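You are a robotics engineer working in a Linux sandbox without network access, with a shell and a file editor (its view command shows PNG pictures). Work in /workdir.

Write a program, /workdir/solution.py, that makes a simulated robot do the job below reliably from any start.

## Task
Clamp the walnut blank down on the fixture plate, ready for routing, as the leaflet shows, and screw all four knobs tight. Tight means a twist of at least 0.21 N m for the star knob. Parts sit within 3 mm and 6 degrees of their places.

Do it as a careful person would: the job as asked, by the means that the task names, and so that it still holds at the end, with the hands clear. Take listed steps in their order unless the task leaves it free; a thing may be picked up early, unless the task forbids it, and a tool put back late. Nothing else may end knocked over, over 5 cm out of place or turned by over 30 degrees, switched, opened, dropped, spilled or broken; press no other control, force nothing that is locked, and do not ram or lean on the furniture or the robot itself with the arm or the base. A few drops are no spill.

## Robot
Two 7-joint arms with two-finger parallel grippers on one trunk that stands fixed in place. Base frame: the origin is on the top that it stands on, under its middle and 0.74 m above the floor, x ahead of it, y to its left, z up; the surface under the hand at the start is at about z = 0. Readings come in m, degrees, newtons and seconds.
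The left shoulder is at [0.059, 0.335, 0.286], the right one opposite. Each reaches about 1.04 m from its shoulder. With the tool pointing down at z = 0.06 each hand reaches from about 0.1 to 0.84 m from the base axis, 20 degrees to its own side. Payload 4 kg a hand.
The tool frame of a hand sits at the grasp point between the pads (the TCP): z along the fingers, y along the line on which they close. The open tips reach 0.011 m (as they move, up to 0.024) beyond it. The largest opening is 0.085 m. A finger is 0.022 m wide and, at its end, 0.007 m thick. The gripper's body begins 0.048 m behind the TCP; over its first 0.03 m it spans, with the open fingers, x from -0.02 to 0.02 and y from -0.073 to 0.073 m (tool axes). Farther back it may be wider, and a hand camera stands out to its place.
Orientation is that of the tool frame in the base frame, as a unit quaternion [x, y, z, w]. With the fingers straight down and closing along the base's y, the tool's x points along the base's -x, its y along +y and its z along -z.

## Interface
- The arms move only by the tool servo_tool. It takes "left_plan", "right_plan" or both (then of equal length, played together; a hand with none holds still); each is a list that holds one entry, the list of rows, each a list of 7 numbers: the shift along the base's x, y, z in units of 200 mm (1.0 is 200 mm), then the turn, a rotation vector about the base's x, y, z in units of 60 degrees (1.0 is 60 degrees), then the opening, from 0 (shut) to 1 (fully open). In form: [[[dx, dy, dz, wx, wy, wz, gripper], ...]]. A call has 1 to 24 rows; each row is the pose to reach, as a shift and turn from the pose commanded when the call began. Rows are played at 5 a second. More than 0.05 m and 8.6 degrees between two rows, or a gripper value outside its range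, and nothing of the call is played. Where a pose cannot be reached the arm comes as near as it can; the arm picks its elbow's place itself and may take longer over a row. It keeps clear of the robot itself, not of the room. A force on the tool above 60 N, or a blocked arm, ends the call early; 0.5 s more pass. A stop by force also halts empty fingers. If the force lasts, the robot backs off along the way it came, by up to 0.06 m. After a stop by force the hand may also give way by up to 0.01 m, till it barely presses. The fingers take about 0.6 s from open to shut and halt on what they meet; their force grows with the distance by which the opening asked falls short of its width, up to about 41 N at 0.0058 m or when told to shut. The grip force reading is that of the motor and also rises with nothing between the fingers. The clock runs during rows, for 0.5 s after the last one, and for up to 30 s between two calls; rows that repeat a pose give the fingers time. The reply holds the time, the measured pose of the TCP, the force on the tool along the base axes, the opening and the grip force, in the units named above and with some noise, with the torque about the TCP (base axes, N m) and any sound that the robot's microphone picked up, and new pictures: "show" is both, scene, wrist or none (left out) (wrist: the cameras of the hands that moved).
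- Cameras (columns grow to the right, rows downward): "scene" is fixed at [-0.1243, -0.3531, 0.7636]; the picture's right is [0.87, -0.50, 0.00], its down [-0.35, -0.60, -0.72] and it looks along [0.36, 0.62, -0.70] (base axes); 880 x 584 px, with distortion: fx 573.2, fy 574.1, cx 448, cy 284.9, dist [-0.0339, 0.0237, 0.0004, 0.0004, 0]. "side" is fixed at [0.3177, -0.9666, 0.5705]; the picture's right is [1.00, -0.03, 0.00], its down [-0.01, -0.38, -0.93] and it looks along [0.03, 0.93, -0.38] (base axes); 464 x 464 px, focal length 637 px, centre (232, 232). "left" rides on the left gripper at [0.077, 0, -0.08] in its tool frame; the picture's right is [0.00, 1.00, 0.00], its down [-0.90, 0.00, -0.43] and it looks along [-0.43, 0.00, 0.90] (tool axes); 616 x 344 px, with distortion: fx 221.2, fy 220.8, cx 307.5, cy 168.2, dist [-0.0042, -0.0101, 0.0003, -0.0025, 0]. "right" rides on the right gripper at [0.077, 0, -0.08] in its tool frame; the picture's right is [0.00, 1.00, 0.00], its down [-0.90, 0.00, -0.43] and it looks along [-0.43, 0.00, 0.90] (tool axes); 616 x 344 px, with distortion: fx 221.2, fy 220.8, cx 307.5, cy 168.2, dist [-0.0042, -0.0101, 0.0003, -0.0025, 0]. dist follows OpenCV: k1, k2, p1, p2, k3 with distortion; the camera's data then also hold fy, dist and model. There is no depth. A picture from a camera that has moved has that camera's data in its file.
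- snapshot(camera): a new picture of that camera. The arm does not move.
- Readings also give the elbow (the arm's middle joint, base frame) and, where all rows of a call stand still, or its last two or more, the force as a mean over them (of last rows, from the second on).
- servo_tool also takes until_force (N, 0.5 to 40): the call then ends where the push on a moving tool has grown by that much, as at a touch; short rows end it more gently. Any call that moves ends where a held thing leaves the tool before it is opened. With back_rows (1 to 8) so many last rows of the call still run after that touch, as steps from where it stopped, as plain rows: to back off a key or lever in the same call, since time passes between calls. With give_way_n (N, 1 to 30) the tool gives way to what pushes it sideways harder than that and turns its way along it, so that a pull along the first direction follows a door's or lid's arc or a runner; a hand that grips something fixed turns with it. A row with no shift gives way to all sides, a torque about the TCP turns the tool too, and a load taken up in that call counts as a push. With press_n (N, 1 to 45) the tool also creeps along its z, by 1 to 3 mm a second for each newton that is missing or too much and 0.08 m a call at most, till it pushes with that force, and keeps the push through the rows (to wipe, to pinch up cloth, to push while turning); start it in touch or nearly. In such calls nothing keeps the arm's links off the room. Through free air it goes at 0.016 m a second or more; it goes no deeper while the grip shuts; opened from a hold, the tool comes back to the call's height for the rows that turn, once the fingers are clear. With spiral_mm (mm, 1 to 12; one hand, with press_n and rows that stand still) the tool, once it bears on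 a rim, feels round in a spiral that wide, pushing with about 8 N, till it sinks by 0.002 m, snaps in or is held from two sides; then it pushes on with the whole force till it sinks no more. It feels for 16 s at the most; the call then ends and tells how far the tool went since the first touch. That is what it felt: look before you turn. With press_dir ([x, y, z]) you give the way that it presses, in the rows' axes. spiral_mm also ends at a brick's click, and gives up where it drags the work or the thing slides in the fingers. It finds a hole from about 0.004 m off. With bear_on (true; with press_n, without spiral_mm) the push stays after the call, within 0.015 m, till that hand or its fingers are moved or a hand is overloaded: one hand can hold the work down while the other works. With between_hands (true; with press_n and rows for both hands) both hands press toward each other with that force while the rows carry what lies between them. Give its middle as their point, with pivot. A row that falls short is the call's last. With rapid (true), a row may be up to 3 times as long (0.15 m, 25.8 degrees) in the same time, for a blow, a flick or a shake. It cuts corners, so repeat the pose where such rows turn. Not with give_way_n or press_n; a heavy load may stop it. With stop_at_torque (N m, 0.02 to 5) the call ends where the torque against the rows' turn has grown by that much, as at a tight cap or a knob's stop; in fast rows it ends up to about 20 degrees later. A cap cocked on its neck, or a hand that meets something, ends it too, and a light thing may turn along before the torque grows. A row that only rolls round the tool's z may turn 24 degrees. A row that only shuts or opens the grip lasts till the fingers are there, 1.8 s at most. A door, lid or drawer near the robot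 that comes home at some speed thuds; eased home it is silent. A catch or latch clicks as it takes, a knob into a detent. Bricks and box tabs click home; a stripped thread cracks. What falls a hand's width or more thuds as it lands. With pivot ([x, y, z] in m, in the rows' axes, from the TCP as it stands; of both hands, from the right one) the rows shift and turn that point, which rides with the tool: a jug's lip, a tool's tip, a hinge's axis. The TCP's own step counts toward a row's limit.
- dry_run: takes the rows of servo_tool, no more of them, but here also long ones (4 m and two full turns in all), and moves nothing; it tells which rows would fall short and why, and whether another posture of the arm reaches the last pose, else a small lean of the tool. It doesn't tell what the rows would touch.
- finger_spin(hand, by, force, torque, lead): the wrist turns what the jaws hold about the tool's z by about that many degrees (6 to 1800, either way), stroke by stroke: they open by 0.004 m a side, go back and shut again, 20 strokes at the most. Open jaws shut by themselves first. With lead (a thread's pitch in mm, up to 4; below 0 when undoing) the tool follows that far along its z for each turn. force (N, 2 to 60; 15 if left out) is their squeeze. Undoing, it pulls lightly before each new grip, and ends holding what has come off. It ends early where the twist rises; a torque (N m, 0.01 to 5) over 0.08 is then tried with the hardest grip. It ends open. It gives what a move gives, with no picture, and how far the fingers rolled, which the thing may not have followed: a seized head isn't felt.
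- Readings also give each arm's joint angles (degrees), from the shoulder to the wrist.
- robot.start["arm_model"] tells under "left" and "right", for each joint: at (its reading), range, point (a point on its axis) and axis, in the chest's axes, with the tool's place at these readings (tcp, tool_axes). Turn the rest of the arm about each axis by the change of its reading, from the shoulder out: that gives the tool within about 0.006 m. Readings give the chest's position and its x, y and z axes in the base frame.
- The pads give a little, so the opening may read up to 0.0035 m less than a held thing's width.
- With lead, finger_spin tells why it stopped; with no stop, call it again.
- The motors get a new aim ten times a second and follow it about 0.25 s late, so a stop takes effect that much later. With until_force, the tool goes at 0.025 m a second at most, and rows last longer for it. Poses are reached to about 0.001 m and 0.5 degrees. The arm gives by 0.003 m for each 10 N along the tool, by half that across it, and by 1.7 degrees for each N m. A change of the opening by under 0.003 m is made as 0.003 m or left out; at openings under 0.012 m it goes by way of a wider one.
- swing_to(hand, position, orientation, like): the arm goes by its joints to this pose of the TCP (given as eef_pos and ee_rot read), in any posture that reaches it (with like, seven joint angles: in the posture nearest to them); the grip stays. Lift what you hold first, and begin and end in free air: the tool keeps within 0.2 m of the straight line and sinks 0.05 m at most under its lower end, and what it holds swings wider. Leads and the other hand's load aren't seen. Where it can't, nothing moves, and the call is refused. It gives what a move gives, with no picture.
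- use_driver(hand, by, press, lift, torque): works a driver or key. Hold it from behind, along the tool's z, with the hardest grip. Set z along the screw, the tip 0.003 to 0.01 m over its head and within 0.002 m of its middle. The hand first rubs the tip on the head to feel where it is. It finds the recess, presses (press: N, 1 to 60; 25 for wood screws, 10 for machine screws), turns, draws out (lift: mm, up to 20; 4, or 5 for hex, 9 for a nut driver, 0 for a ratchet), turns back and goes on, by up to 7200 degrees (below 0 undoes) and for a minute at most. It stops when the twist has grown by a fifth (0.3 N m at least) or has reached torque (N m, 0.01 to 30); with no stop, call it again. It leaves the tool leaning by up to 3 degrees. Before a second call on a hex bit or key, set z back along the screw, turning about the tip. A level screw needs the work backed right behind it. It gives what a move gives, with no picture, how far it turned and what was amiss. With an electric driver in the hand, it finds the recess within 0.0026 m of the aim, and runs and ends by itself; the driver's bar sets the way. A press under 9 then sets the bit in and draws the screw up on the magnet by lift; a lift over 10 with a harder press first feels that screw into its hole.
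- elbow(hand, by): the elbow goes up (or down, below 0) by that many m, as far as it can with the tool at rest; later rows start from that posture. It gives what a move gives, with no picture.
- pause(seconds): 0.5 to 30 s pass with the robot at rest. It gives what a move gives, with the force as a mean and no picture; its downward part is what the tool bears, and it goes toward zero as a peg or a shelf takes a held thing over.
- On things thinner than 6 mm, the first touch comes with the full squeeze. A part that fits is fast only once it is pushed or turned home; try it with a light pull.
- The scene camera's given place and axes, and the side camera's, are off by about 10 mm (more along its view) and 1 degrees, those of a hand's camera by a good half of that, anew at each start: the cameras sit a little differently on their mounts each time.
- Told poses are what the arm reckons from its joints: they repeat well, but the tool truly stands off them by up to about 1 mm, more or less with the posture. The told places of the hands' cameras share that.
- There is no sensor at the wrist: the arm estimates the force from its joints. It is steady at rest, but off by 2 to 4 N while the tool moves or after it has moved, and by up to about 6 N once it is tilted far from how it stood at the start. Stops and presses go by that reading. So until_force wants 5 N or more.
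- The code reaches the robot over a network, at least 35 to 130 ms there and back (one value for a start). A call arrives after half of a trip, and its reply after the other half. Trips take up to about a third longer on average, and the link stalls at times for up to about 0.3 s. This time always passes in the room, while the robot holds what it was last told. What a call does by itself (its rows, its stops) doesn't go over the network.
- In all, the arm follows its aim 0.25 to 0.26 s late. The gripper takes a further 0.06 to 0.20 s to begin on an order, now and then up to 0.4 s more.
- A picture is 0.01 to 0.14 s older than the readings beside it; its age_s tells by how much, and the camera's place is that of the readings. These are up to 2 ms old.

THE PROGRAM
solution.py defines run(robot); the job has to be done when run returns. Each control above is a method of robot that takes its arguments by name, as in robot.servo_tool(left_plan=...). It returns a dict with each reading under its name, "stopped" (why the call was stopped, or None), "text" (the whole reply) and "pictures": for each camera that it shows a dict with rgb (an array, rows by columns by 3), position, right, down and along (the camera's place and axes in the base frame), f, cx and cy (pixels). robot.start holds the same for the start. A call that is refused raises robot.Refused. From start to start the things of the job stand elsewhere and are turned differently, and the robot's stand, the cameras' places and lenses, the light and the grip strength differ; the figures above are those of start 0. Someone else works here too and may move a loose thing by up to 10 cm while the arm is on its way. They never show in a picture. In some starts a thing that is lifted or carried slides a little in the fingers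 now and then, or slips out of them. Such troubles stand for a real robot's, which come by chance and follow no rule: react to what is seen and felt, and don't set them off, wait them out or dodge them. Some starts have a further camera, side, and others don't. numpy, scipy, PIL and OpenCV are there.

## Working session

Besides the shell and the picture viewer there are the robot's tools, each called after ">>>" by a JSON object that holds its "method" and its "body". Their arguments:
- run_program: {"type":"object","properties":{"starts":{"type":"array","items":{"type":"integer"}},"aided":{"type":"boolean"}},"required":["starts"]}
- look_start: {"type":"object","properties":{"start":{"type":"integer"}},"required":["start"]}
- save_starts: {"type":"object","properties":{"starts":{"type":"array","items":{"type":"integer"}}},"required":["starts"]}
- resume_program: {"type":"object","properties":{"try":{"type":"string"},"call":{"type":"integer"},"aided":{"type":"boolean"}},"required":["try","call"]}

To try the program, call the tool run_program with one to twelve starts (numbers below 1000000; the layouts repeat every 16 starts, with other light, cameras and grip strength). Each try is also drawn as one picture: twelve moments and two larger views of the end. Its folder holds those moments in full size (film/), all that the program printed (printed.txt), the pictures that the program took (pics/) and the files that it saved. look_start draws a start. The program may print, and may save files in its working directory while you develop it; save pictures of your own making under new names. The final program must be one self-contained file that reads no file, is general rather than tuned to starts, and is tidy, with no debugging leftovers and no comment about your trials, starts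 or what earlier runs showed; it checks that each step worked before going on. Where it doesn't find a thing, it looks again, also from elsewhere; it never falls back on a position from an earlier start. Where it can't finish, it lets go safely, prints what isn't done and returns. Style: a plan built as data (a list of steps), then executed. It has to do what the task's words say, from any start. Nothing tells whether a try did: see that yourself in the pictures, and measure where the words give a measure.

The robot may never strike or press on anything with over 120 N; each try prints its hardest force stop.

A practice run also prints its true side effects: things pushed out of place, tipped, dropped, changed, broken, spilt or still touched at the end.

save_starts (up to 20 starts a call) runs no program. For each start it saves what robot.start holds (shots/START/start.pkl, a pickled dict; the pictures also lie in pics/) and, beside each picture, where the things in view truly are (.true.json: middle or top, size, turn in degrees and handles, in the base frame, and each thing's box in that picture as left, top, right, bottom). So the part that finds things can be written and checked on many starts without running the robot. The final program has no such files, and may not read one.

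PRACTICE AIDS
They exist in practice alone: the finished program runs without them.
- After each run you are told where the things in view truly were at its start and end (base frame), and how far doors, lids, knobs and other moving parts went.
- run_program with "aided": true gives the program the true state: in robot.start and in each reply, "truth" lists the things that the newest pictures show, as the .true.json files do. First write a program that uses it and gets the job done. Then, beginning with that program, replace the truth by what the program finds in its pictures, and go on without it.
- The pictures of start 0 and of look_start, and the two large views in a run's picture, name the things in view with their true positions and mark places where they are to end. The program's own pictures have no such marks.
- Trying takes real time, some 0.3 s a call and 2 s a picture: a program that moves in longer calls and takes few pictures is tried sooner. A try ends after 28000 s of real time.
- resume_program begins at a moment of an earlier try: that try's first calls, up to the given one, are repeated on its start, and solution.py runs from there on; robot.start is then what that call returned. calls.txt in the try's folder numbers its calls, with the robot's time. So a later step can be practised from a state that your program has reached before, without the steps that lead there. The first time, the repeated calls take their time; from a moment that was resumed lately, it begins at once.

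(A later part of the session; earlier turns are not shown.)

```bash
cd /workdir && ls && wc -l src/*.py && cat build.py && cat src/a_base.py src/b_shapes.py
```

```text
all8.sh
build.py
cal.pkl
dev.py
e1.py
e2.py
e3.py
e4.py
e5.py
ed.py
ev.pkl
geo0.py
geo1.py
geo2.py
geo3.py
mkprobe.py
mkresume.py
mont.py
notes.py
p_drop.py
p_knob.py
p_short.py
p_torque.py
p_touch.py
pics
runs
shots
solution.py
src
start0
t1.py
t10.py
t11.py
t12.py
t13.py
t14.py
t15.py
t16.py
t17.py
t18.py
t19.py
t2.py
t20.py
t21.py
t22.py
t23.py
t24.py
t25.py
t26.py
t27.py
t28.py
t29.py
t3.py
t30.py
t4.py
t5.py
t6.py
t7.py
t8.py
t9.py
tr.py
tt.py
v
vv.py
x1.pkl
x2.pkl
   167 src/a_base.py
   234 src/b_shapes.py
   237 src/c_vision.py
   321 src/d_find.py
   123 src/e_room.py
   118 src/f_arms.py
   125 src/g_grasps.py
   294 src/h_planner.py
   151 src/i_bench.py
   430 src/j_job.py
    50 src/z_dev.py
  2250 total
import glob,sys
dev='final' not in sys.argv
s=''.join(open(f).read() for f in sorted(glob.glob('/workdir/src/[a-y]_*.py')))
if dev: s+=open('/workdir/src/z_dev.py').read()
else: s=''.join(l for l in s.splitlines(True) if not l.rstrip().endswith('# DEV'))
compile(s,'solution.py','exec');open('/workdir/solution.py','w').write(s);print(len(s.splitlines()),'lines')
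"""Clamp the walnut blank on the fixture plate: pins, blank, heel blocks, straps, knobs.

Poses are 4x4 matrices in the base frame, lengths are metres, and angles are
radians unless a name or a comment says degrees.
"""
import contextlib
import functools
import itertools
from dataclasses import dataclass

import cv2
import numpy as np
from scipy.optimize import least_squares
from scipy.spatial import ConvexHull
from scipy.spatial.distance import cdist
from scipy.spatial.transform import Rotation

MM = 0.001
DEG = np.pi / 180
HANDS = ("left", "right")
UP = np.array([0.0, 0.0, 1.0])


class Trouble(Exception):
    """A step did not go as planned."""


class OutOfReach(Trouble):
    """An arm has fallen short of a pose."""


class Lost(Trouble):
    """A part is nowhere to be seen."""


# ---------------------------------------------------------------- poses

def pose(position=(0, 0, 0), rotation=None):
    out = np.eye(4)
    out[:3, 3] = position
    if rotation is not None:
        out[:3, :3] = rotation
    return out


def turn(vector):
    return Rotation.from_rotvec(vector).as_matrix()


def turn_vector(rotation):
    return Rotation.from_matrix(rotation).as_rotvec()


def flat_pose(x, y, z=0.0, yaw=0.0):
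    return pose((x, y, z), turn(UP * yaw))


def inverse(frame):
    return pose(-frame[:3, :3].T @ frame[:3, 3], frame[:3, :3].T)


def carry(frame, points):
    return np.asarray(points) @ frame[:3, :3].T + frame[:3, 3]


def shifted(frame, by):
    return pose(frame[:3, 3] + by, frame[:3, :3])


def raised(frame, height):
    return shifted(frame, UP * height)


def nudged(frame, step):
    """The frame after a small shift and turn (six numbers) along its own axes."""
    return frame @ pose(step[:3], turn(step[3:]))


def difference(frame, other):
    """The six numbers that nudge frame onto other."""
    between = inverse(frame) @ other
    return np.r_[between[:3, 3], turn_vector(between[:3, :3])]


def flat_distance(a, b):
    return float(np.linalg.norm(a[:2, 3] - b[:2, 3]))


def unit(vectors):
    return vectors / np.maximum(np.linalg.norm(vectors, axis=-1, keepdims=True), 1e-12)


def wrap(angle):
    return (angle + np.pi) % (2 * np.pi) - np.pi


def pointing_down(yaw, tilt=0.0):
    """Tool axes with the fingers down, turned about the upright and leaning about the closing line."""
    return turn(UP * yaw) @ turn([0, tilt, 0]) @ np.diag([-1.0, 1.0, -1.0])


# ---------------------------------------------------------------- kinematics

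class Chain:
    """The joints of one arm, solved for many poses at once with the elbow upright."""

    FREE = [0, 1, 3, 4, 5, 6]

    def __init__(self, model, chest):
        self.home = np.radians(model["at"])
        self.limits = np.radians(model["range"])
        self.points = np.array(model["point"]) + chest
        self.axes = unit(np.array(model["axis"]))
        axes = Rotation.from_matrix(np.array(model["tool_axes"]).T).as_matrix()
        self.tool = pose(np.array(model["tcp"]) + chest, axes)
        self.shoulder = np.r_[self.points[0, :2], self.points[1, 2]]
        self.upper = np.linalg.norm(self.points[3] - self.points[1])
        self.fore = np.linalg.norm(self.points[5] - self.points[3])
        self.hand = np.linalg.norm(self.tool[:3, 3] - self.points[5])

    def forward(self, joints):
        """Tool poses, and each joint's point and axis, for rows of joint angles."""
        joints = np.atleast_2d(joints)
        frame = np.tile(np.eye(4), (len(joints), 1, 1))
        points, axes = [], []
        for k, (point, axis) in enumerate(zip(self.points, self.axes)):
            points.append(frame[:, :3, :3] @ point + frame[:, :3, 3])
            axes.append(frame[:, :3, :3] @ axis)
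            step = np.tile(np.eye(4), (len(joints), 1, 1))
            step[:, :3, :3] = turn(np.outer(joints[:, k] - self.home[k], axis))
            step[:, :3, 3] = point - step[:, :3, :3] @ point
            frame = frame @ step
        return frame @ self.tool, np.stack(points, 1), np.stack(axes, 1)

    def links(self, joints):
        """The foot, shoulder, elbow, wrist and a point over the palm, for rows of joint angles."""
        tools, points, _ = self.forward(joints)
        foot = points[:, 0] * [1, 1, 0]
        return np.stack([foot, points[:, 1], points[:, 3], points[:, 5], tools[:, :3, 3] - 0.1 * tools[:, :3, 2]], 1)

    def solve(self, tools):
        """Joint angles for the tool poses, and how far (radians) each stays inside its limits."""
        tools = np.asarray(tools).reshape(-1, 4, 4)
        wrist = tools[:, :3, 3] - self.hand * tools[:, :3, 2] - self.shoulder
        reach = np.clip(np.linalg.norm(wrist, axis=1), 0.15, self.upper + self.fore - 0.002)
        bend = np.arccos((reach ** 2 - self.upper ** 2 - self.fore ** 2) / (2 * self.upper * self.fore))
        lean = np.arctan2(np.hypot(wrist[:, 0], wrist[:, 1]), wrist[:, 2])
        joints = np.zeros((len(tools), 7))
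        joints[:, 0] = np.arctan2(wrist[:, 1], wrist[:, 0]) * self.axes[0, 2]
        joints[:, 1] = lean - np.arctan2(self.fore * np.sin(bend), self.upper + self.fore * np.cos(bend))
        joints[:, 3] = bend
        joints[:, 5] = np.maximum(np.pi - joints[:, 1] - bend, 0.5)
        now, _, axes = self.forward(joints)
        sine = np.sum(np.cross(now[:, :3, 0], tools[:, :3, 0]) * axes[:, 6], 1)
        joints[:, 6] = np.arctan2(sine, np.sum(now[:, :3, 0] * tools[:, :3, 0], 1))
        for _ in range(10):
            now, points, axes = self.forward(joints)
            miss = np.c_[tools[:, :3, 3] - now[:, :3, 3],
                         turn_vector(tools[:, :3, :3] @ now[:, :3, :3].transpose(0, 2, 1))]
            slopes = np.concatenate([np.cross(axes, now[:, None, :3, 3] - points), axes], 2)[:, self.FREE]
            normal = slopes @ slopes.transpose(0, 2, 1) + 1e-5 * np.eye(6)
            step = np.linalg.solve(normal, slopes @ miss[..., None])[..., 0]
            joints[:, self.FREE] += np.clip(step, -0.5, 0.5)
        joints = wrap(joints)
        room = np.minimum(joints - self.limits[:, 0], self.limits[:, 1] - joints).min(1)
        room = np.minimum(room, np.minimum(joints[:, 3], joints[:, 5]) - 15 * DEG)
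        return joints, np.where(np.linalg.norm(miss, axis=1) < 1e-3, room, -1.0)


# ---------------------------------------------------------------- shapes

class Solid:
    """A convex body: the points p with planes @ (p, 1) <= 0."""

    def __init__(self, corners, planes=None):
        self.corners = np.asarray(corners, float).reshape(-1, 3)
        if planes is None:
            planes = np.unique(ConvexHull(self.corners).equations.round(6), axis=0)
        self.planes = planes
        self.middle = (self.corners.min(0) + self.corners.max(0)) / 2
        self.radius = np.linalg.norm(self.corners - self.middle, axis=1).max()

    def at(self, frame):
        return Solid(carry(frame, self.corners), self.planes @ inverse(frame))

    def distance(self, points):
        """A lower bound of the distance, below zero inside."""
        return (points @ self.planes[:, :3].T + self.planes[:, 3]).max(-1)

    def crossing(self, starts, steps, grow=0.0):
        """Where the lines start + t * step enter and leave, as values of t."""
        outside = starts @ self.planes[:, :3].T + self.planes[:, 3] - grow
        rate = steps @ self.planes[:, :3].T
        rate = np.where(np.abs(rate) < 1e-9, 1e-9, rate)
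        t = -outside / rate
        return np.where(rate < 0, t, -np.inf).max(-1), np.where(rate > 0, t, np.inf).min(-1)

    def hides(self, eye, points, grow=0.0):
        rays, hidden = points - eye, np.zeros(len(points), bool)
        along = np.clip(rays @ (self.middle - eye) / np.sum(rays * rays, 1), 0, 1)
        near = np.sum((eye + along[:, None] * rays - self.middle) ** 2, 1) < (self.radius + 2 * MM) ** 2
        if near.any():
            enter, leave = self.crossing(eye, rays[near], grow)
            hidden[near] = (enter < leave) & (enter < 1) & (leave > 0)
        return hidden


class Shape:
    """Points along a thing's edges, with the faces that meet there, and its convex bodies."""

    def __init__(self, slack=0.4 * MM):
        self.rows, self.solids, self.slack = [], [], slack

    def edge(self, a, b, face, other, spacing, dark_inside=False):
        count = max(1, round(np.linalg.norm(b - a) / spacing))
        weight = np.linalg.norm(b - a) / count
        for t in (np.arange(count) + 0.5) / count:
            self.rows.append(np.r_[a + t * (b - a), unit(b - a), face, other, dark_inside, weight])

    def loft(self, rings, spacing=2.5 * MM, solid=True):
        """A body through the rings, each of them anticlockwise seen from the next."""
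        rings = np.asarray(rings, float)
        ahead = np.roll(rings, -1, 1)
        axis = unit(np.cross(rings[0], ahead[0]).sum(0))
        faces = unit(np.cross(ahead[1:] - rings[:-1], rings[1:] - ahead[:-1]))
        bands = np.concatenate([np.broadcast_to(-axis, rings[:1].shape), faces,
                                np.broadcast_to(axis, rings[:1].shape)])
        for i, k in itertools.product(range(len(rings)), range(rings.shape[1])):
            self.edge(rings[i, k], ahead[i, k], bands[i, k], bands[i + 1, k], spacing)
            if i:
                self.edge(rings[i - 1, k], rings[i, k], faces[i - 1, k - 1], faces[i - 1, k], spacing)
        if solid:
            self.solids.append(Solid(rings))
        return self

    def opening(self, ring, spacing=2.5 * MM):
        """The rim of a dark hollow, anticlockwise seen from outside."""
        ahead = np.roll(ring, -1, 0)
        face = unit(np.cross(ring, ahead).sum(0))
        for a, b in zip(ring, ahead):
            self.edge(a, b, face, face, spacing, True)
        return self

    def finish(self):
        rows = np.array(self.rows)
        self.points, self.tangents = rows[:, 0:3], rows[:, 3:6]
        self.faces, self.others = rows[:, 6:9], rows[:, 9:12]
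        self.hollow, self.lengths = rows[:, 12] > 0, rows[:, 13]
        self.crease = np.sum(self.faces * self.others, 1) < 0.6
        self.corners = np.vstack([solid.corners for solid in self.solids])
        self.middle = (self.corners.min(0) + self.corners.max(0)) / 2
        self.radius = np.linalg.norm(self.corners - self.middle, axis=1).max()
        return self

    def at(self, frame):
        return [solid.at(frame) for solid in self.solids]

    def outline(self, eye):
        """The edge points seen from eye (in the shape's frame), and which of them lie on its contour."""
        sight = eye - self.points
        front, other = np.sum(self.faces * sight, 1) > 0, np.sum(self.others * sight, 1) > 0
        contour = front != other
        chosen = np.flatnonzero(contour | (front & other & (self.crease | self.hollow)))
        for solid in self.solids:
            chosen = chosen[~solid.hides(eye, self.points[chosen], -self.slack)]
        return chosen, contour[chosen]


def circle(radius, z, x=0.0, y=0.0, count=24, lobe=0.0):
    """A ring given in millimetres; lobe is the height of its six waves."""
    angles = np.arange(count) * 2 * np.pi / count
    radii = radius + lobe * np.cos(6 * angles)
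    return np.c_[x + radii * np.cos(angles), y + radii * np.sin(angles), np.full(count, z)] * MM


def oblong(half_x, half_y, z, x=0.0, y=0.0):
    return np.array([[x + i * half_x, y + j * half_y, z] for i, j in ((1, 1), (-1, 1), (-1, -1), (1, -1))]) * MM


def slab(half_x, half_y, low, high, x=0.0, y=0.0):
    return [oblong(half_x, half_y, z, x, y) for z in (low, high)]


def extruded(profile, half_width):
    """Two rings from an anticlockwise (x, z) profile in millimetres, drawn along y."""
    return [np.array([[x, y, z] for x, z in profile]) * MM for y in (half_width, -half_width)]


# Sizes in millimetres, in the plate's frame: x runs along the straps, y along the blank.
PLATE_TOP, PIN_DEPTH, POCKET_DEPTH, STUD_TOP, BLANK_HEIGHT, STRAP_HEIGHT = 24, 14, 7, 61.5, 19, 12
PIN_Y, STUD_X, STUD_Y, POCKET_X = 84, 48, 45, 80
HOLDER_PINS, HOLDER_FLOOR = 26, 4
CORNERS = ((1, 1), (-1, -1), (1, -1), (-1, 1))


def plate_shape():
    shape = Shape().loft(slab(104.7, 124.8, 0, PLATE_TOP), 7 * MM)
    for i, j in CORNERS:
        shape.opening(oblong(10.6, 20.6, PLATE_TOP, i * POCKET_X, j * STUD_Y), 3.5 * MM)
        for radius, top in ((4.3, STUD_TOP), (8.5, PLATE_TOP + 0.5)):
            shape.solids.append(Solid([circle(radius, z, i * STUD_X, j * STUD_Y, 10) for z in (PLATE_TOP, top)]))
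    for j in (1, -1):
        shape.opening(circle(6.2, PLATE_TOP, 0, j * PIN_Y, 16))
    return shape.finish()


def blank_shape():
    shape = Shape().loft(slab(100, 28, 0, BLANK_HEIGHT), 4 * MM)
    for x in (PIN_Y, -PIN_Y):
        shape.opening(circle(6.5, BLANK_HEIGHT, x, 0, 16)).opening(circle(6.5, 0, x, 0, 16)[::-1])
    return shape.finish()


def block_shape():
    half = [(18.5, 0), (20, 1.5), (20, 33), (14.5, 33), (12.8, 31), (12.8, 26)]
    shape = Shape().loft(extruded(half + [(-x, z) for x, z in half[::-1]], 10), 2 * MM, solid=False)
    shape.solids = [Solid(slab(20, 10, 0, 26)), Solid(slab(3.3, 10, 20, 33, 16.7)), Solid(slab(3.3, 10, 20, 33, -16.7))]
    shape.slack = 1.2 * MM
    return shape.finish()


def strap_shape():
    """The origin is under the hole, and the nose points along x."""
    shape = Shape().loft(extruded([(-44, 0), (31, 0), (31, 4), (17, STRAP_HEIGHT), (-44, STRAP_HEIGHT)], 12))
    return shape.opening(circle(4.7, STRAP_HEIGHT, count=14)).opening(circle(4.7, 0, count=14)[::-1]).finish()


def knob_shape():
    head = [circle(radius, z, count=48, lobe=lobe)
            for radius, z, lobe in ((13, 11.5, 0), (15.4, 13, 1.3), (15.4, 24, 1.3), (13, 27, 1.2))]
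    shape = Shape(1.3 * MM).loft(head, solid=False).loft([circle(9, 0), circle(9, 11.5)])
    shape.solids.append(Solid([ring[np.isin(np.arange(48) % 8, (0, 1, 7))] for ring in head]))
    return shape.finish()


def pin_shape():
    return Shape().loft([circle(r, z) for r, z in ((5, 0), (6, 1.5), (6, 48.5), (5, 50))], 2 * MM).finish()


def pin_top_shape():
    """A standing pin mirrors its surroundings, and only its flat end shows well."""
    return Shape().loft([circle(5.5, z) for z in (49.6, 49.8)], 1.5 * MM).finish()


def holder_shape():
    """The block that holds the pins, with its screw and their ends."""
    shape = Shape().loft(slab(40, 14, 0, 17))
    for radius, z, x in ((3.6, 17, 0), (5.5, HOLDER_FLOOR + 49.6, HOLDER_PINS), (5.5, HOLDER_FLOOR + 49.6, -HOLDER_PINS)):
        shape.loft([circle(radius, z + k, x, count=16) for k in (0, 0.2)], solid=False)
    return shape.finish()


def leaflet_shape():
    """The origin is in the middle of the lower edge, and the sheet leans back along x."""
    return Shape().loft(extruded([(0, 0), (193, 0), (147, 264), (144, 265)], 211), 8 * MM).finish()


SHAPES = {"plate": plate_shape(), "blank": blank_shape(), "block": block_shape(), "strap": strap_shape(),
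          "knob": knob_shape(), "pin": pin_shape(), "pin top": pin_top_shape(), "holder": holder_shape(),
          "leaflet": leaflet_shape()}


# ---------------------------------------------------------------- the robot's own shape

OPEN = 0.085
CAMERA = np.array([0.077, 0.0, -0.08])      # where a hand's camera is meant to sit, in the tool's frame


def tip_reach(gap):
    """How far the fingertips stand beyond the tool's origin: they advance as they close."""
    return np.sqrt(0.0571 ** 2 - (gap / 2 - 0.005) ** 2) - 0.0325


def finger_solids(gap):
    """The fingers and their links in the tool's frame."""
    half, tip = gap / 2 / MM, tip_reach(gap) / MM
    crank = 63 + 0.14 * half
    outlines = [(11, [(half, tip), (half + 7, tip), (half + 13, tip - 22), (half + 13, tip - 38), (half, tip - 38)]),
                (13.5, [(half + 2, tip - 38), (half + 14, tip - 34), (half + 31, tip - 47), (half + 31, tip - 57),
                        (half + 2, tip - 52)]),
                (19.5, [(half + 2, tip - 44), (half + 12, tip - 42), (20, -82), (6, -76)]),
                (13.5, [(half + 19, tip - 53), (half + 31, tip - 48), (crank + 4, -76), (crank, -95), (30, -95)])]
    return [Solid(np.array([[x, side * y, z] for x in (width, -width) for y, z in outline]) * MM)
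            for side in (1, -1) for width, outline in outlines]


def rod(a, b, radius):
    """An eight-sided body round the line from a to b."""
    along = unit(b - a)
    across = unit(np.cross(along, [0.6, 0.64, 0.48]))
    ring = turn(np.outer(np.arange(8) * np.pi / 4, along)) @ across * radius * 1.08
    return Solid(np.vstack([a + ring, b + ring]))


PALM = Solid(np.vstack([oblong(20, 30, -64), oblong(31, 38, -84), circle(40, -110, count=12), circle(42, -150, count=12)]))
HOUSINGS = [Solid(slab(17, 22, -118, -72, 90)), Solid(slab(25, 12, -140, -105, 60)), Solid(slab(19, 22, -148, -98, -57)),
            Solid(slab(24, 46, -195, -145, 64)), Solid([circle(46, z, count=12) for z in (-150, -350)])]
MAST = (np.array([0.0, 0.0, 0.1]), np.array([-0.18, 0.0, 0.8]), 0.02)
TRUNK = [Solid([circle(48, 0, count=16), circle(48, 50, count=16)]), Solid(slab(35, 30, 50, 90)),
         Solid(slab(88, 26, 82, 104, -18)), rod(*MAST)]
ARM_RADIUS = 0.05
```

View /workdir/start0/pics/000_scene.png

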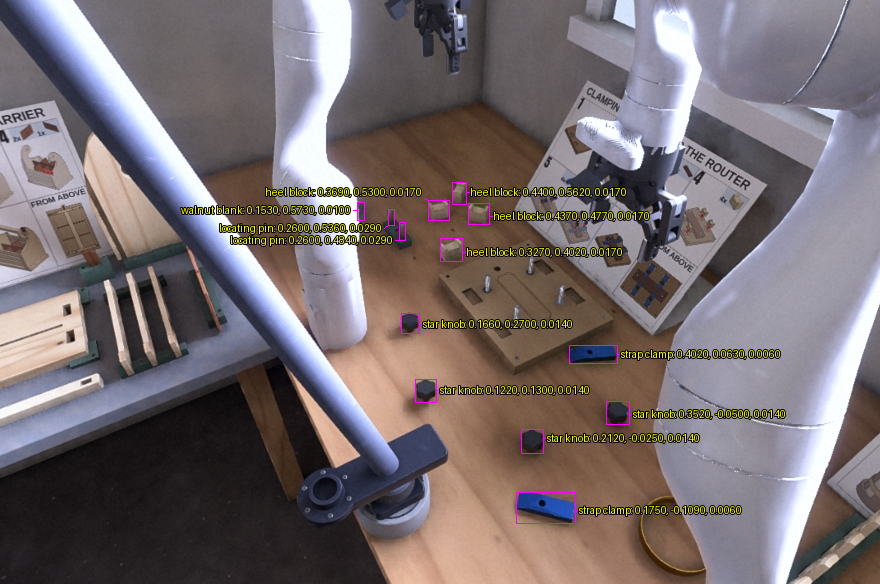

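```bash
cd /workdir && cat src/c_vision.py
```

```text
# ---------------------------------------------------------------- pictures

class View:
    """One picture of a hand camera. mounts maps each hand to its camera's correction."""

    def __init__(self, picture, hand, tool, gap, mounts, arms=()):
        self.hand, self.tool, self.gap, self.mounts = hand, tool, gap, mounts
        self.rgb = np.ascontiguousarray(picture["rgb"][..., :3])
        self.image = cv2.GaussianBlur(self.rgb.astype(np.float32), (0, 0), 0.7)
        axes = np.array([picture["right"], picture["down"], picture["along"]]).T
        self.told = pose(carry(tool, CAMERA), Rotation.from_matrix(axes).as_matrix())
        self.focal = np.array([picture["f"], picture.get("fy", picture["f"])])
        self.centre = np.array([picture["cx"], picture["cy"]])
        self.lens = np.array(picture.get("dist", np.zeros(5)), float)
        self.size = np.array(self.rgb.shape[1::-1])
        self.fingers = [solid.at(tool) for solid in finger_solids(gap) + [PALM]]
        self.robot = self.fingers + TRUNK + list(arms)

    @property
    def camera(self):
        return nudged(self.told, self.mounts[self.hand])

    def project(self, points):
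        """Pixel positions of the points, and whether each lies within the picture."""
        local = carry(inverse(self.camera), points)
        depth = np.maximum(local[..., 2], 1e-3)
        x, y = np.clip(local[..., 0] / depth, -1.8, 1.8), np.clip(local[..., 1] / depth, -1.1, 1.1)
        k1, k2, p1, p2, k3 = self.lens
        r2 = x * x + y * y
        radial = 1 + r2 * (k1 + r2 * (k2 + r2 * k3))
        pixels = np.stack([x * radial + 2 * p1 * x * y + p2 * (r2 + 2 * x * x),
                           y * radial + p1 * (r2 + 2 * y * y) + 2 * p2 * x * y], -1) * self.focal + self.centre
        return pixels, (local[..., 2] > 0.02) & np.all((pixels > 3) & (pixels < self.size - 4), -1)

    def on_level(self, pixels, height):
        """The points at that height which the pixels show."""
        matrix = np.array([[self.focal[0], 0, self.centre[0]], [0, self.focal[1], self.centre[1]], [0, 0, 1]])
        flat = cv2.undistortPoints(np.asarray(pixels, float).reshape(-1, 1, 2), matrix, self.lens)[:, 0]
        camera = self.camera
        rays = np.c_[flat, np.ones(len(flat))] @ camera[:3, :3].T
        return camera[:3, 3] + rays * ((height - camera[2, 3]) / np.minimum(rays[:, 2], -0.05))[:, None]

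    def sees(self, points, blockers=()):
        """Which points lie in the picture and are hidden neither by the robot nor by the blockers."""
        seen, eye = self.project(points)[1], self.camera[:3, 3]
        for solid in self.robot:
            seen &= ~solid.hides(eye, points, 0.8 * MM)
        for solid in blockers:
            seen &= ~solid.hides(eye, points, 0.0)
        return seen

    def covered(self, solids, grow=0):
        """A mask of the pixels that the solids cover."""
        mask, camera = np.zeros(self.rgb.shape[:2], np.uint8), inverse(self.camera)
        for solid in solids:
            corners = solid.corners[carry(camera, solid.corners)[:, 2] > 0.005]
            if len(corners) >= 3:
                pairs = corners[np.linspace(0, len(corners) - 1, min(len(corners), 16)).astype(int)]
                points = np.vstack([corners, ((pairs[:, None] + pairs) / 2).reshape(-1, 3)])
                cv2.fillConvexPoly(mask, cv2.convexHull(self.project(points)[0].round().astype(np.int32)), 1)
        return cv2.dilate(mask, np.ones((2 * grow + 1,) * 2, np.uint8)) > 0


def sample(image, pixels, how=cv2.INTER_LINEAR):
    """The image's values at a 2-D grid of pixel positions."""
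    pixels = pixels.astype(np.float32)
    return cv2.remap(image, pixels[..., 0], pixels[..., 1], how, borderMode=cv2.BORDER_REPLICATE)


def edge_normals(view, points, tangents):
    """Pixel positions of edge points, and unit normals to the left of the edge seen from outside."""
    pixels = view.project(points)[0]
    along = (view.project(points + 1e-4 * tangents)[0] - pixels) / 1e-4
    return pixels, unit(np.c_[along[:, 1], -along[:, 0]]), np.linalg.norm(along, axis=1)


def find_edges(view, pixels, normals, hollow, reach):
    """The offset along each normal of the best edge within reach pixels, and that edge's contrast."""
    steps = np.arange(-reach - 1.5, reach + 1.51, 0.5)
    line = pixels[:, None] + steps[:, None] * normals[:, None]
    sideways = np.c_[-normals[:, 1], normals[:, 0]][:, None]
    profile = sum(sample(view.image, line + k * sideways, cv2.INTER_CUBIC) for k in (-0.8, 0, 0.8)) / 3
    slope = profile[:, 2:] - profile[:, :-2]
    strength = np.where(hollow[:, None], -slope.sum(2) / np.sqrt(3), np.linalg.norm(slope, axis=2))
    before, here, after = strength[:, :-2], strength[:, 1:-1], strength[:, 2:]
    peaks = np.where((here >= before) & (here >= after), np.maximum(here, 0), 0)
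    best = np.argmax(np.sqrt(peaks) * np.exp(-0.5 * (steps[2:-2] / reach) ** 2), 1)[:, None]
    before, here, after, peak = (np.take_along_axis(a, best, 1)[:, 0] for a in (before, here, after, peaks))
    return steps[2:-2][best[:, 0]] + 0.25 * (before - after) / np.minimum(before - 2 * here + after, -1e-6), peak


@dataclass
class Fit:
    pose: np.ndarray
    support: float      # share of the visible edges that the picture bears out
    visible: float      # share of the edges that are in sight
    information: np.ndarray


def fit(shape, start, views, spread, axes=None, blockers=(), reaches=(5, 3, 2, 1.5, 1.5)):
    """Move the shape until its edges lie on those of the pictures.

    spread holds the expected shifts and turns along the axes of the frame axes.
    """
    axes = pose(carry(start, shape.middle)) if axes is None else axes
    local, prior = inverse(axes) @ start, np.diag(1 / np.square(spread))
    step, normal, support, visible = np.zeros(6), prior, 0.0, 0.0
    for reach in reaches:
        now = nudged(axes, step) @ local
        slopes, misses, weights, lengths, whole = [], [], [], [], 1e-9
        for view in views:
            camera = view.camera
            chosen, _ = shape.outline(carry(inverse(now), camera[:3, 3]))
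            whole += shape.lengths[chosen].sum()
            chosen = chosen[view.sees(carry(now, shape.points[chosen]), blockers)]
            if not len(chosen):
                continue
            points = carry(now, shape.points[chosen])
            pixels, normals, scale = edge_normals(view, points, shape.tangents[chosen] @ now[:3, :3].T)
            offsets, contrast = find_edges(view, pixels, normals, shape.hollow[chosen], reach)
            seen = carry(inverse(camera), points)
            pull = normals * view.focal / seen[:, 2:]
            pull = np.c_[pull, -np.sum(pull * seen[:, :2], 1) / seen[:, 2]] @ camera[:3, :3].T @ axes[:3, :3]
            slopes.append(np.c_[pull, np.cross(carry(inverse(axes), points) - step[:3], pull)])
            misses.append(offsets)
            lengths.append(np.c_[shape.lengths[chosen], shape.lengths[chosen] * scale])
            weights.append(np.clip((contrast - 2.5) / 8, 0, 1))
        if not slopes:
            return Fit(now, 0.0, 0.0, prior)
        slopes, misses, weights, lengths = map(np.concatenate, (slopes, misses, weights, lengths))
        share = np.minimum(lengths[:, 1] / 4, 1)
        change = np.zeros(6)
        for _ in range(4):
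            trust = weights * share / (1 + ((misses - slopes @ change) / (0.3 * reach)) ** 2) ** 2 / 0.4 ** 2
            normal = slopes.T @ (trust[:, None] * slopes) + prior
            change = np.linalg.solve(normal, slopes.T @ (trust * misses) - prior @ step)
        step = step + change
        agree = np.clip(2 * weights, 0, 1) * np.exp(-0.5 * ((misses - slopes @ change) / 0.7) ** 2)
        support, visible = float(agree @ lengths[:, 1] / lengths[:, 1].sum()), lengths[:, 0].sum() / whole
    return Fit(nudged(axes, step) @ local, support, visible, normal)


def spread(x, y, z, about_x, about_y, about_z):
    """Expected shifts in millimetres and turns in degrees, as fit takes them."""
    return np.r_[np.array([x, y, z]) * MM, np.array([about_x, about_y, about_z]) * DEG]


LYING = spread(10, 10, 0.7, 0.2, 0.2, 20)


def gradient(view):
    """The picture's gradient, at each pixel from the colour that changes most."""
    gx, gy = (cv2.Sobel(view.image, cv2.CV_32F, *d, scale=1 / 8) for d in ((1, 0), (0, 1)))
    best = np.argmax(gx * gx + gy * gy, 2)[..., None]
    both = np.concatenate([np.take_along_axis(g, best, 2) for g in (gx, gy)], 2)
    return both / np.sqrt(np.sum(both * both, 2, keepdims=True) + 4.0 ** 2)


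def match(shape, frame, view, shifts, colour=None, blockers=()):
    """How well the picture bears out the shape at frame, moved by each of the shifts, from 0 to 1.

    colour is a map of how well each pixel suits the thing.
    """
    chosen, contour = shape.outline(carry(inverse(frame), view.camera[:3, 3]))
    seen = view.sees(carry(frame, shape.points[chosen]), blockers)
    if seen.sum() < max(6, 0.3 * len(seen)):
        return np.zeros(len(shifts))
    chosen, contour = chosen[seen][::1 + seen.sum() // 120], contour[seen][::1 + seen.sum() // 120]
    points, middle = carry(frame, shape.points[chosen]), carry(frame, shape.middle)
    _, normals, scale = edge_normals(view, points, shape.tangents[chosen] @ frame[:3, :3].T)
    weights = scale * shape.lengths[chosen] * np.where(contour | shape.hollow[chosen], 1, 0.5)
    across = np.sum(sample(gradient(view), view.project(points + shifts[:, None])[0]) * normals, 2)
    score = np.where(shape.hollow[chosen], -across * np.abs(across), across ** 2) @ weights / weights.sum()
    if colour is None:
        return score
    inner = middle + 0.75 * (points - middle)
    return 0.65 * score + 0.35 * sample(colour, view.project(inner + shifts[:, None])[0]).mean(1)


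def search(shape, start, view, within, yaws, colour=None):
    """The best score and pose of the shape near start, shifted level by up to within and turned by one of yaws."""
    middle = carry(start, shape.middle)
    pitch = 1.2 * np.linalg.norm(view.camera[:3, 3] - middle) / view.focal[0]
    span = np.arange(-(within // pitch), within // pitch + 1) * pitch
    shifts = np.array([[x, y, 0] for x in span for y in span])
    best = (0.0, start)
    for yaw in yaws:
        now = pose(middle, turn(UP * yaw)) @ shifted(start, -middle)
        scores = match(shape, now, view, shifts, colour)
        if scores.max() > best[0]:
            best = (float(scores.max()), shifted(now, shifts[np.argmax(scores)]))
    return best


def best_shift(shape, frame, view, along, low, high, blockers=()):
    """How far from frame the picture shows the shape along a direction, between low and high. In doubt it is zero."""
    shifts, across = np.arange(low, high, 0.5 * MM), np.linalg.svd([along])[2][1:]
    aside = np.array(list(itertools.product((-1, 0, 1), repeat=2))) @ across * 0.6 * MM
    scores = match(shape, frame, view, (shifts[:, None, None] * along + aside).reshape(-1, 3), None, blockers)
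    scores = scores.reshape(len(shifts), -1).max(1) + 0.01
    return shifts[np.argmax(scores * (1 + 0.25 * np.exp(-(shifts / (2 * MM)) ** 2)))]


def sight_plate(view, start, within, yaws):
    """The plate as one view shows it, allowing for a camera that is nearer or farther than told."""
    shape, sight = SHAPES["plate"], start[:3, 3] - view.camera[:3, 3]
    matches = [search(shape, shifted(start, sight * k), view, within, yaws) for k in np.arange(-4, 5) * 0.022]
    fits = [fit(shape, rough, [view], spread(8, 8, 6, 1, 1, 2), rough, (), (4, 3, 2, 1.5, 1.5))
            for _, rough in sorted(matches, key=lambda match: -match[0])[:3]]
    return max(fits, key=lambda seen: seen.support)


def level(frame):
    return flat_pose(*frame[:2, 3], yaw=np.arctan2(frame[1, 0], frame[0, 0]))


def calibrate(sightings, plate):
    """A hand camera's correction, the plate's pose and the doubt left, from (told camera, plate fit) pairs."""
    terms = []
    for told, seen in sightings:
        lever = np.eye(6)
        lever[:3, 3:] = np.cross(np.eye(3), -carry(inverse(seen.pose), told[:3, 3]))
        noise = lever @ np.diag(spread(0.15, 0.15, 0.15, 0.04, 0.04, 0.04) ** 2) @ lever.T
        weight = np.linalg.inv(np.linalg.cholesky(np.linalg.inv(seen.information) + noise))
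        terms.append((told, inverse(told) @ seen.pose, weight))
    prior = np.r_[spread(7, 7, 12, 0.8, 0.8, 0.8), spread(30, 30, 0.3, 0.08, 0.08, 10)]

    def misses(x):
        rows = [weight @ difference(nudged(level(plate), x[6:]), nudged(told, x[:6]) @ seen) for told, seen, weight in terms]
        return np.concatenate(rows + [x / prior])

    result = least_squares(misses, np.zeros(12), x_scale=MM, loss="soft_l1", f_scale=2.0)
    doubt = np.sqrt(np.diag(np.linalg.inv(result.jac.T @ result.jac)))[:3].max()
    return result.x[:6], nudged(level(plate), result.x[6:]), doubt
```

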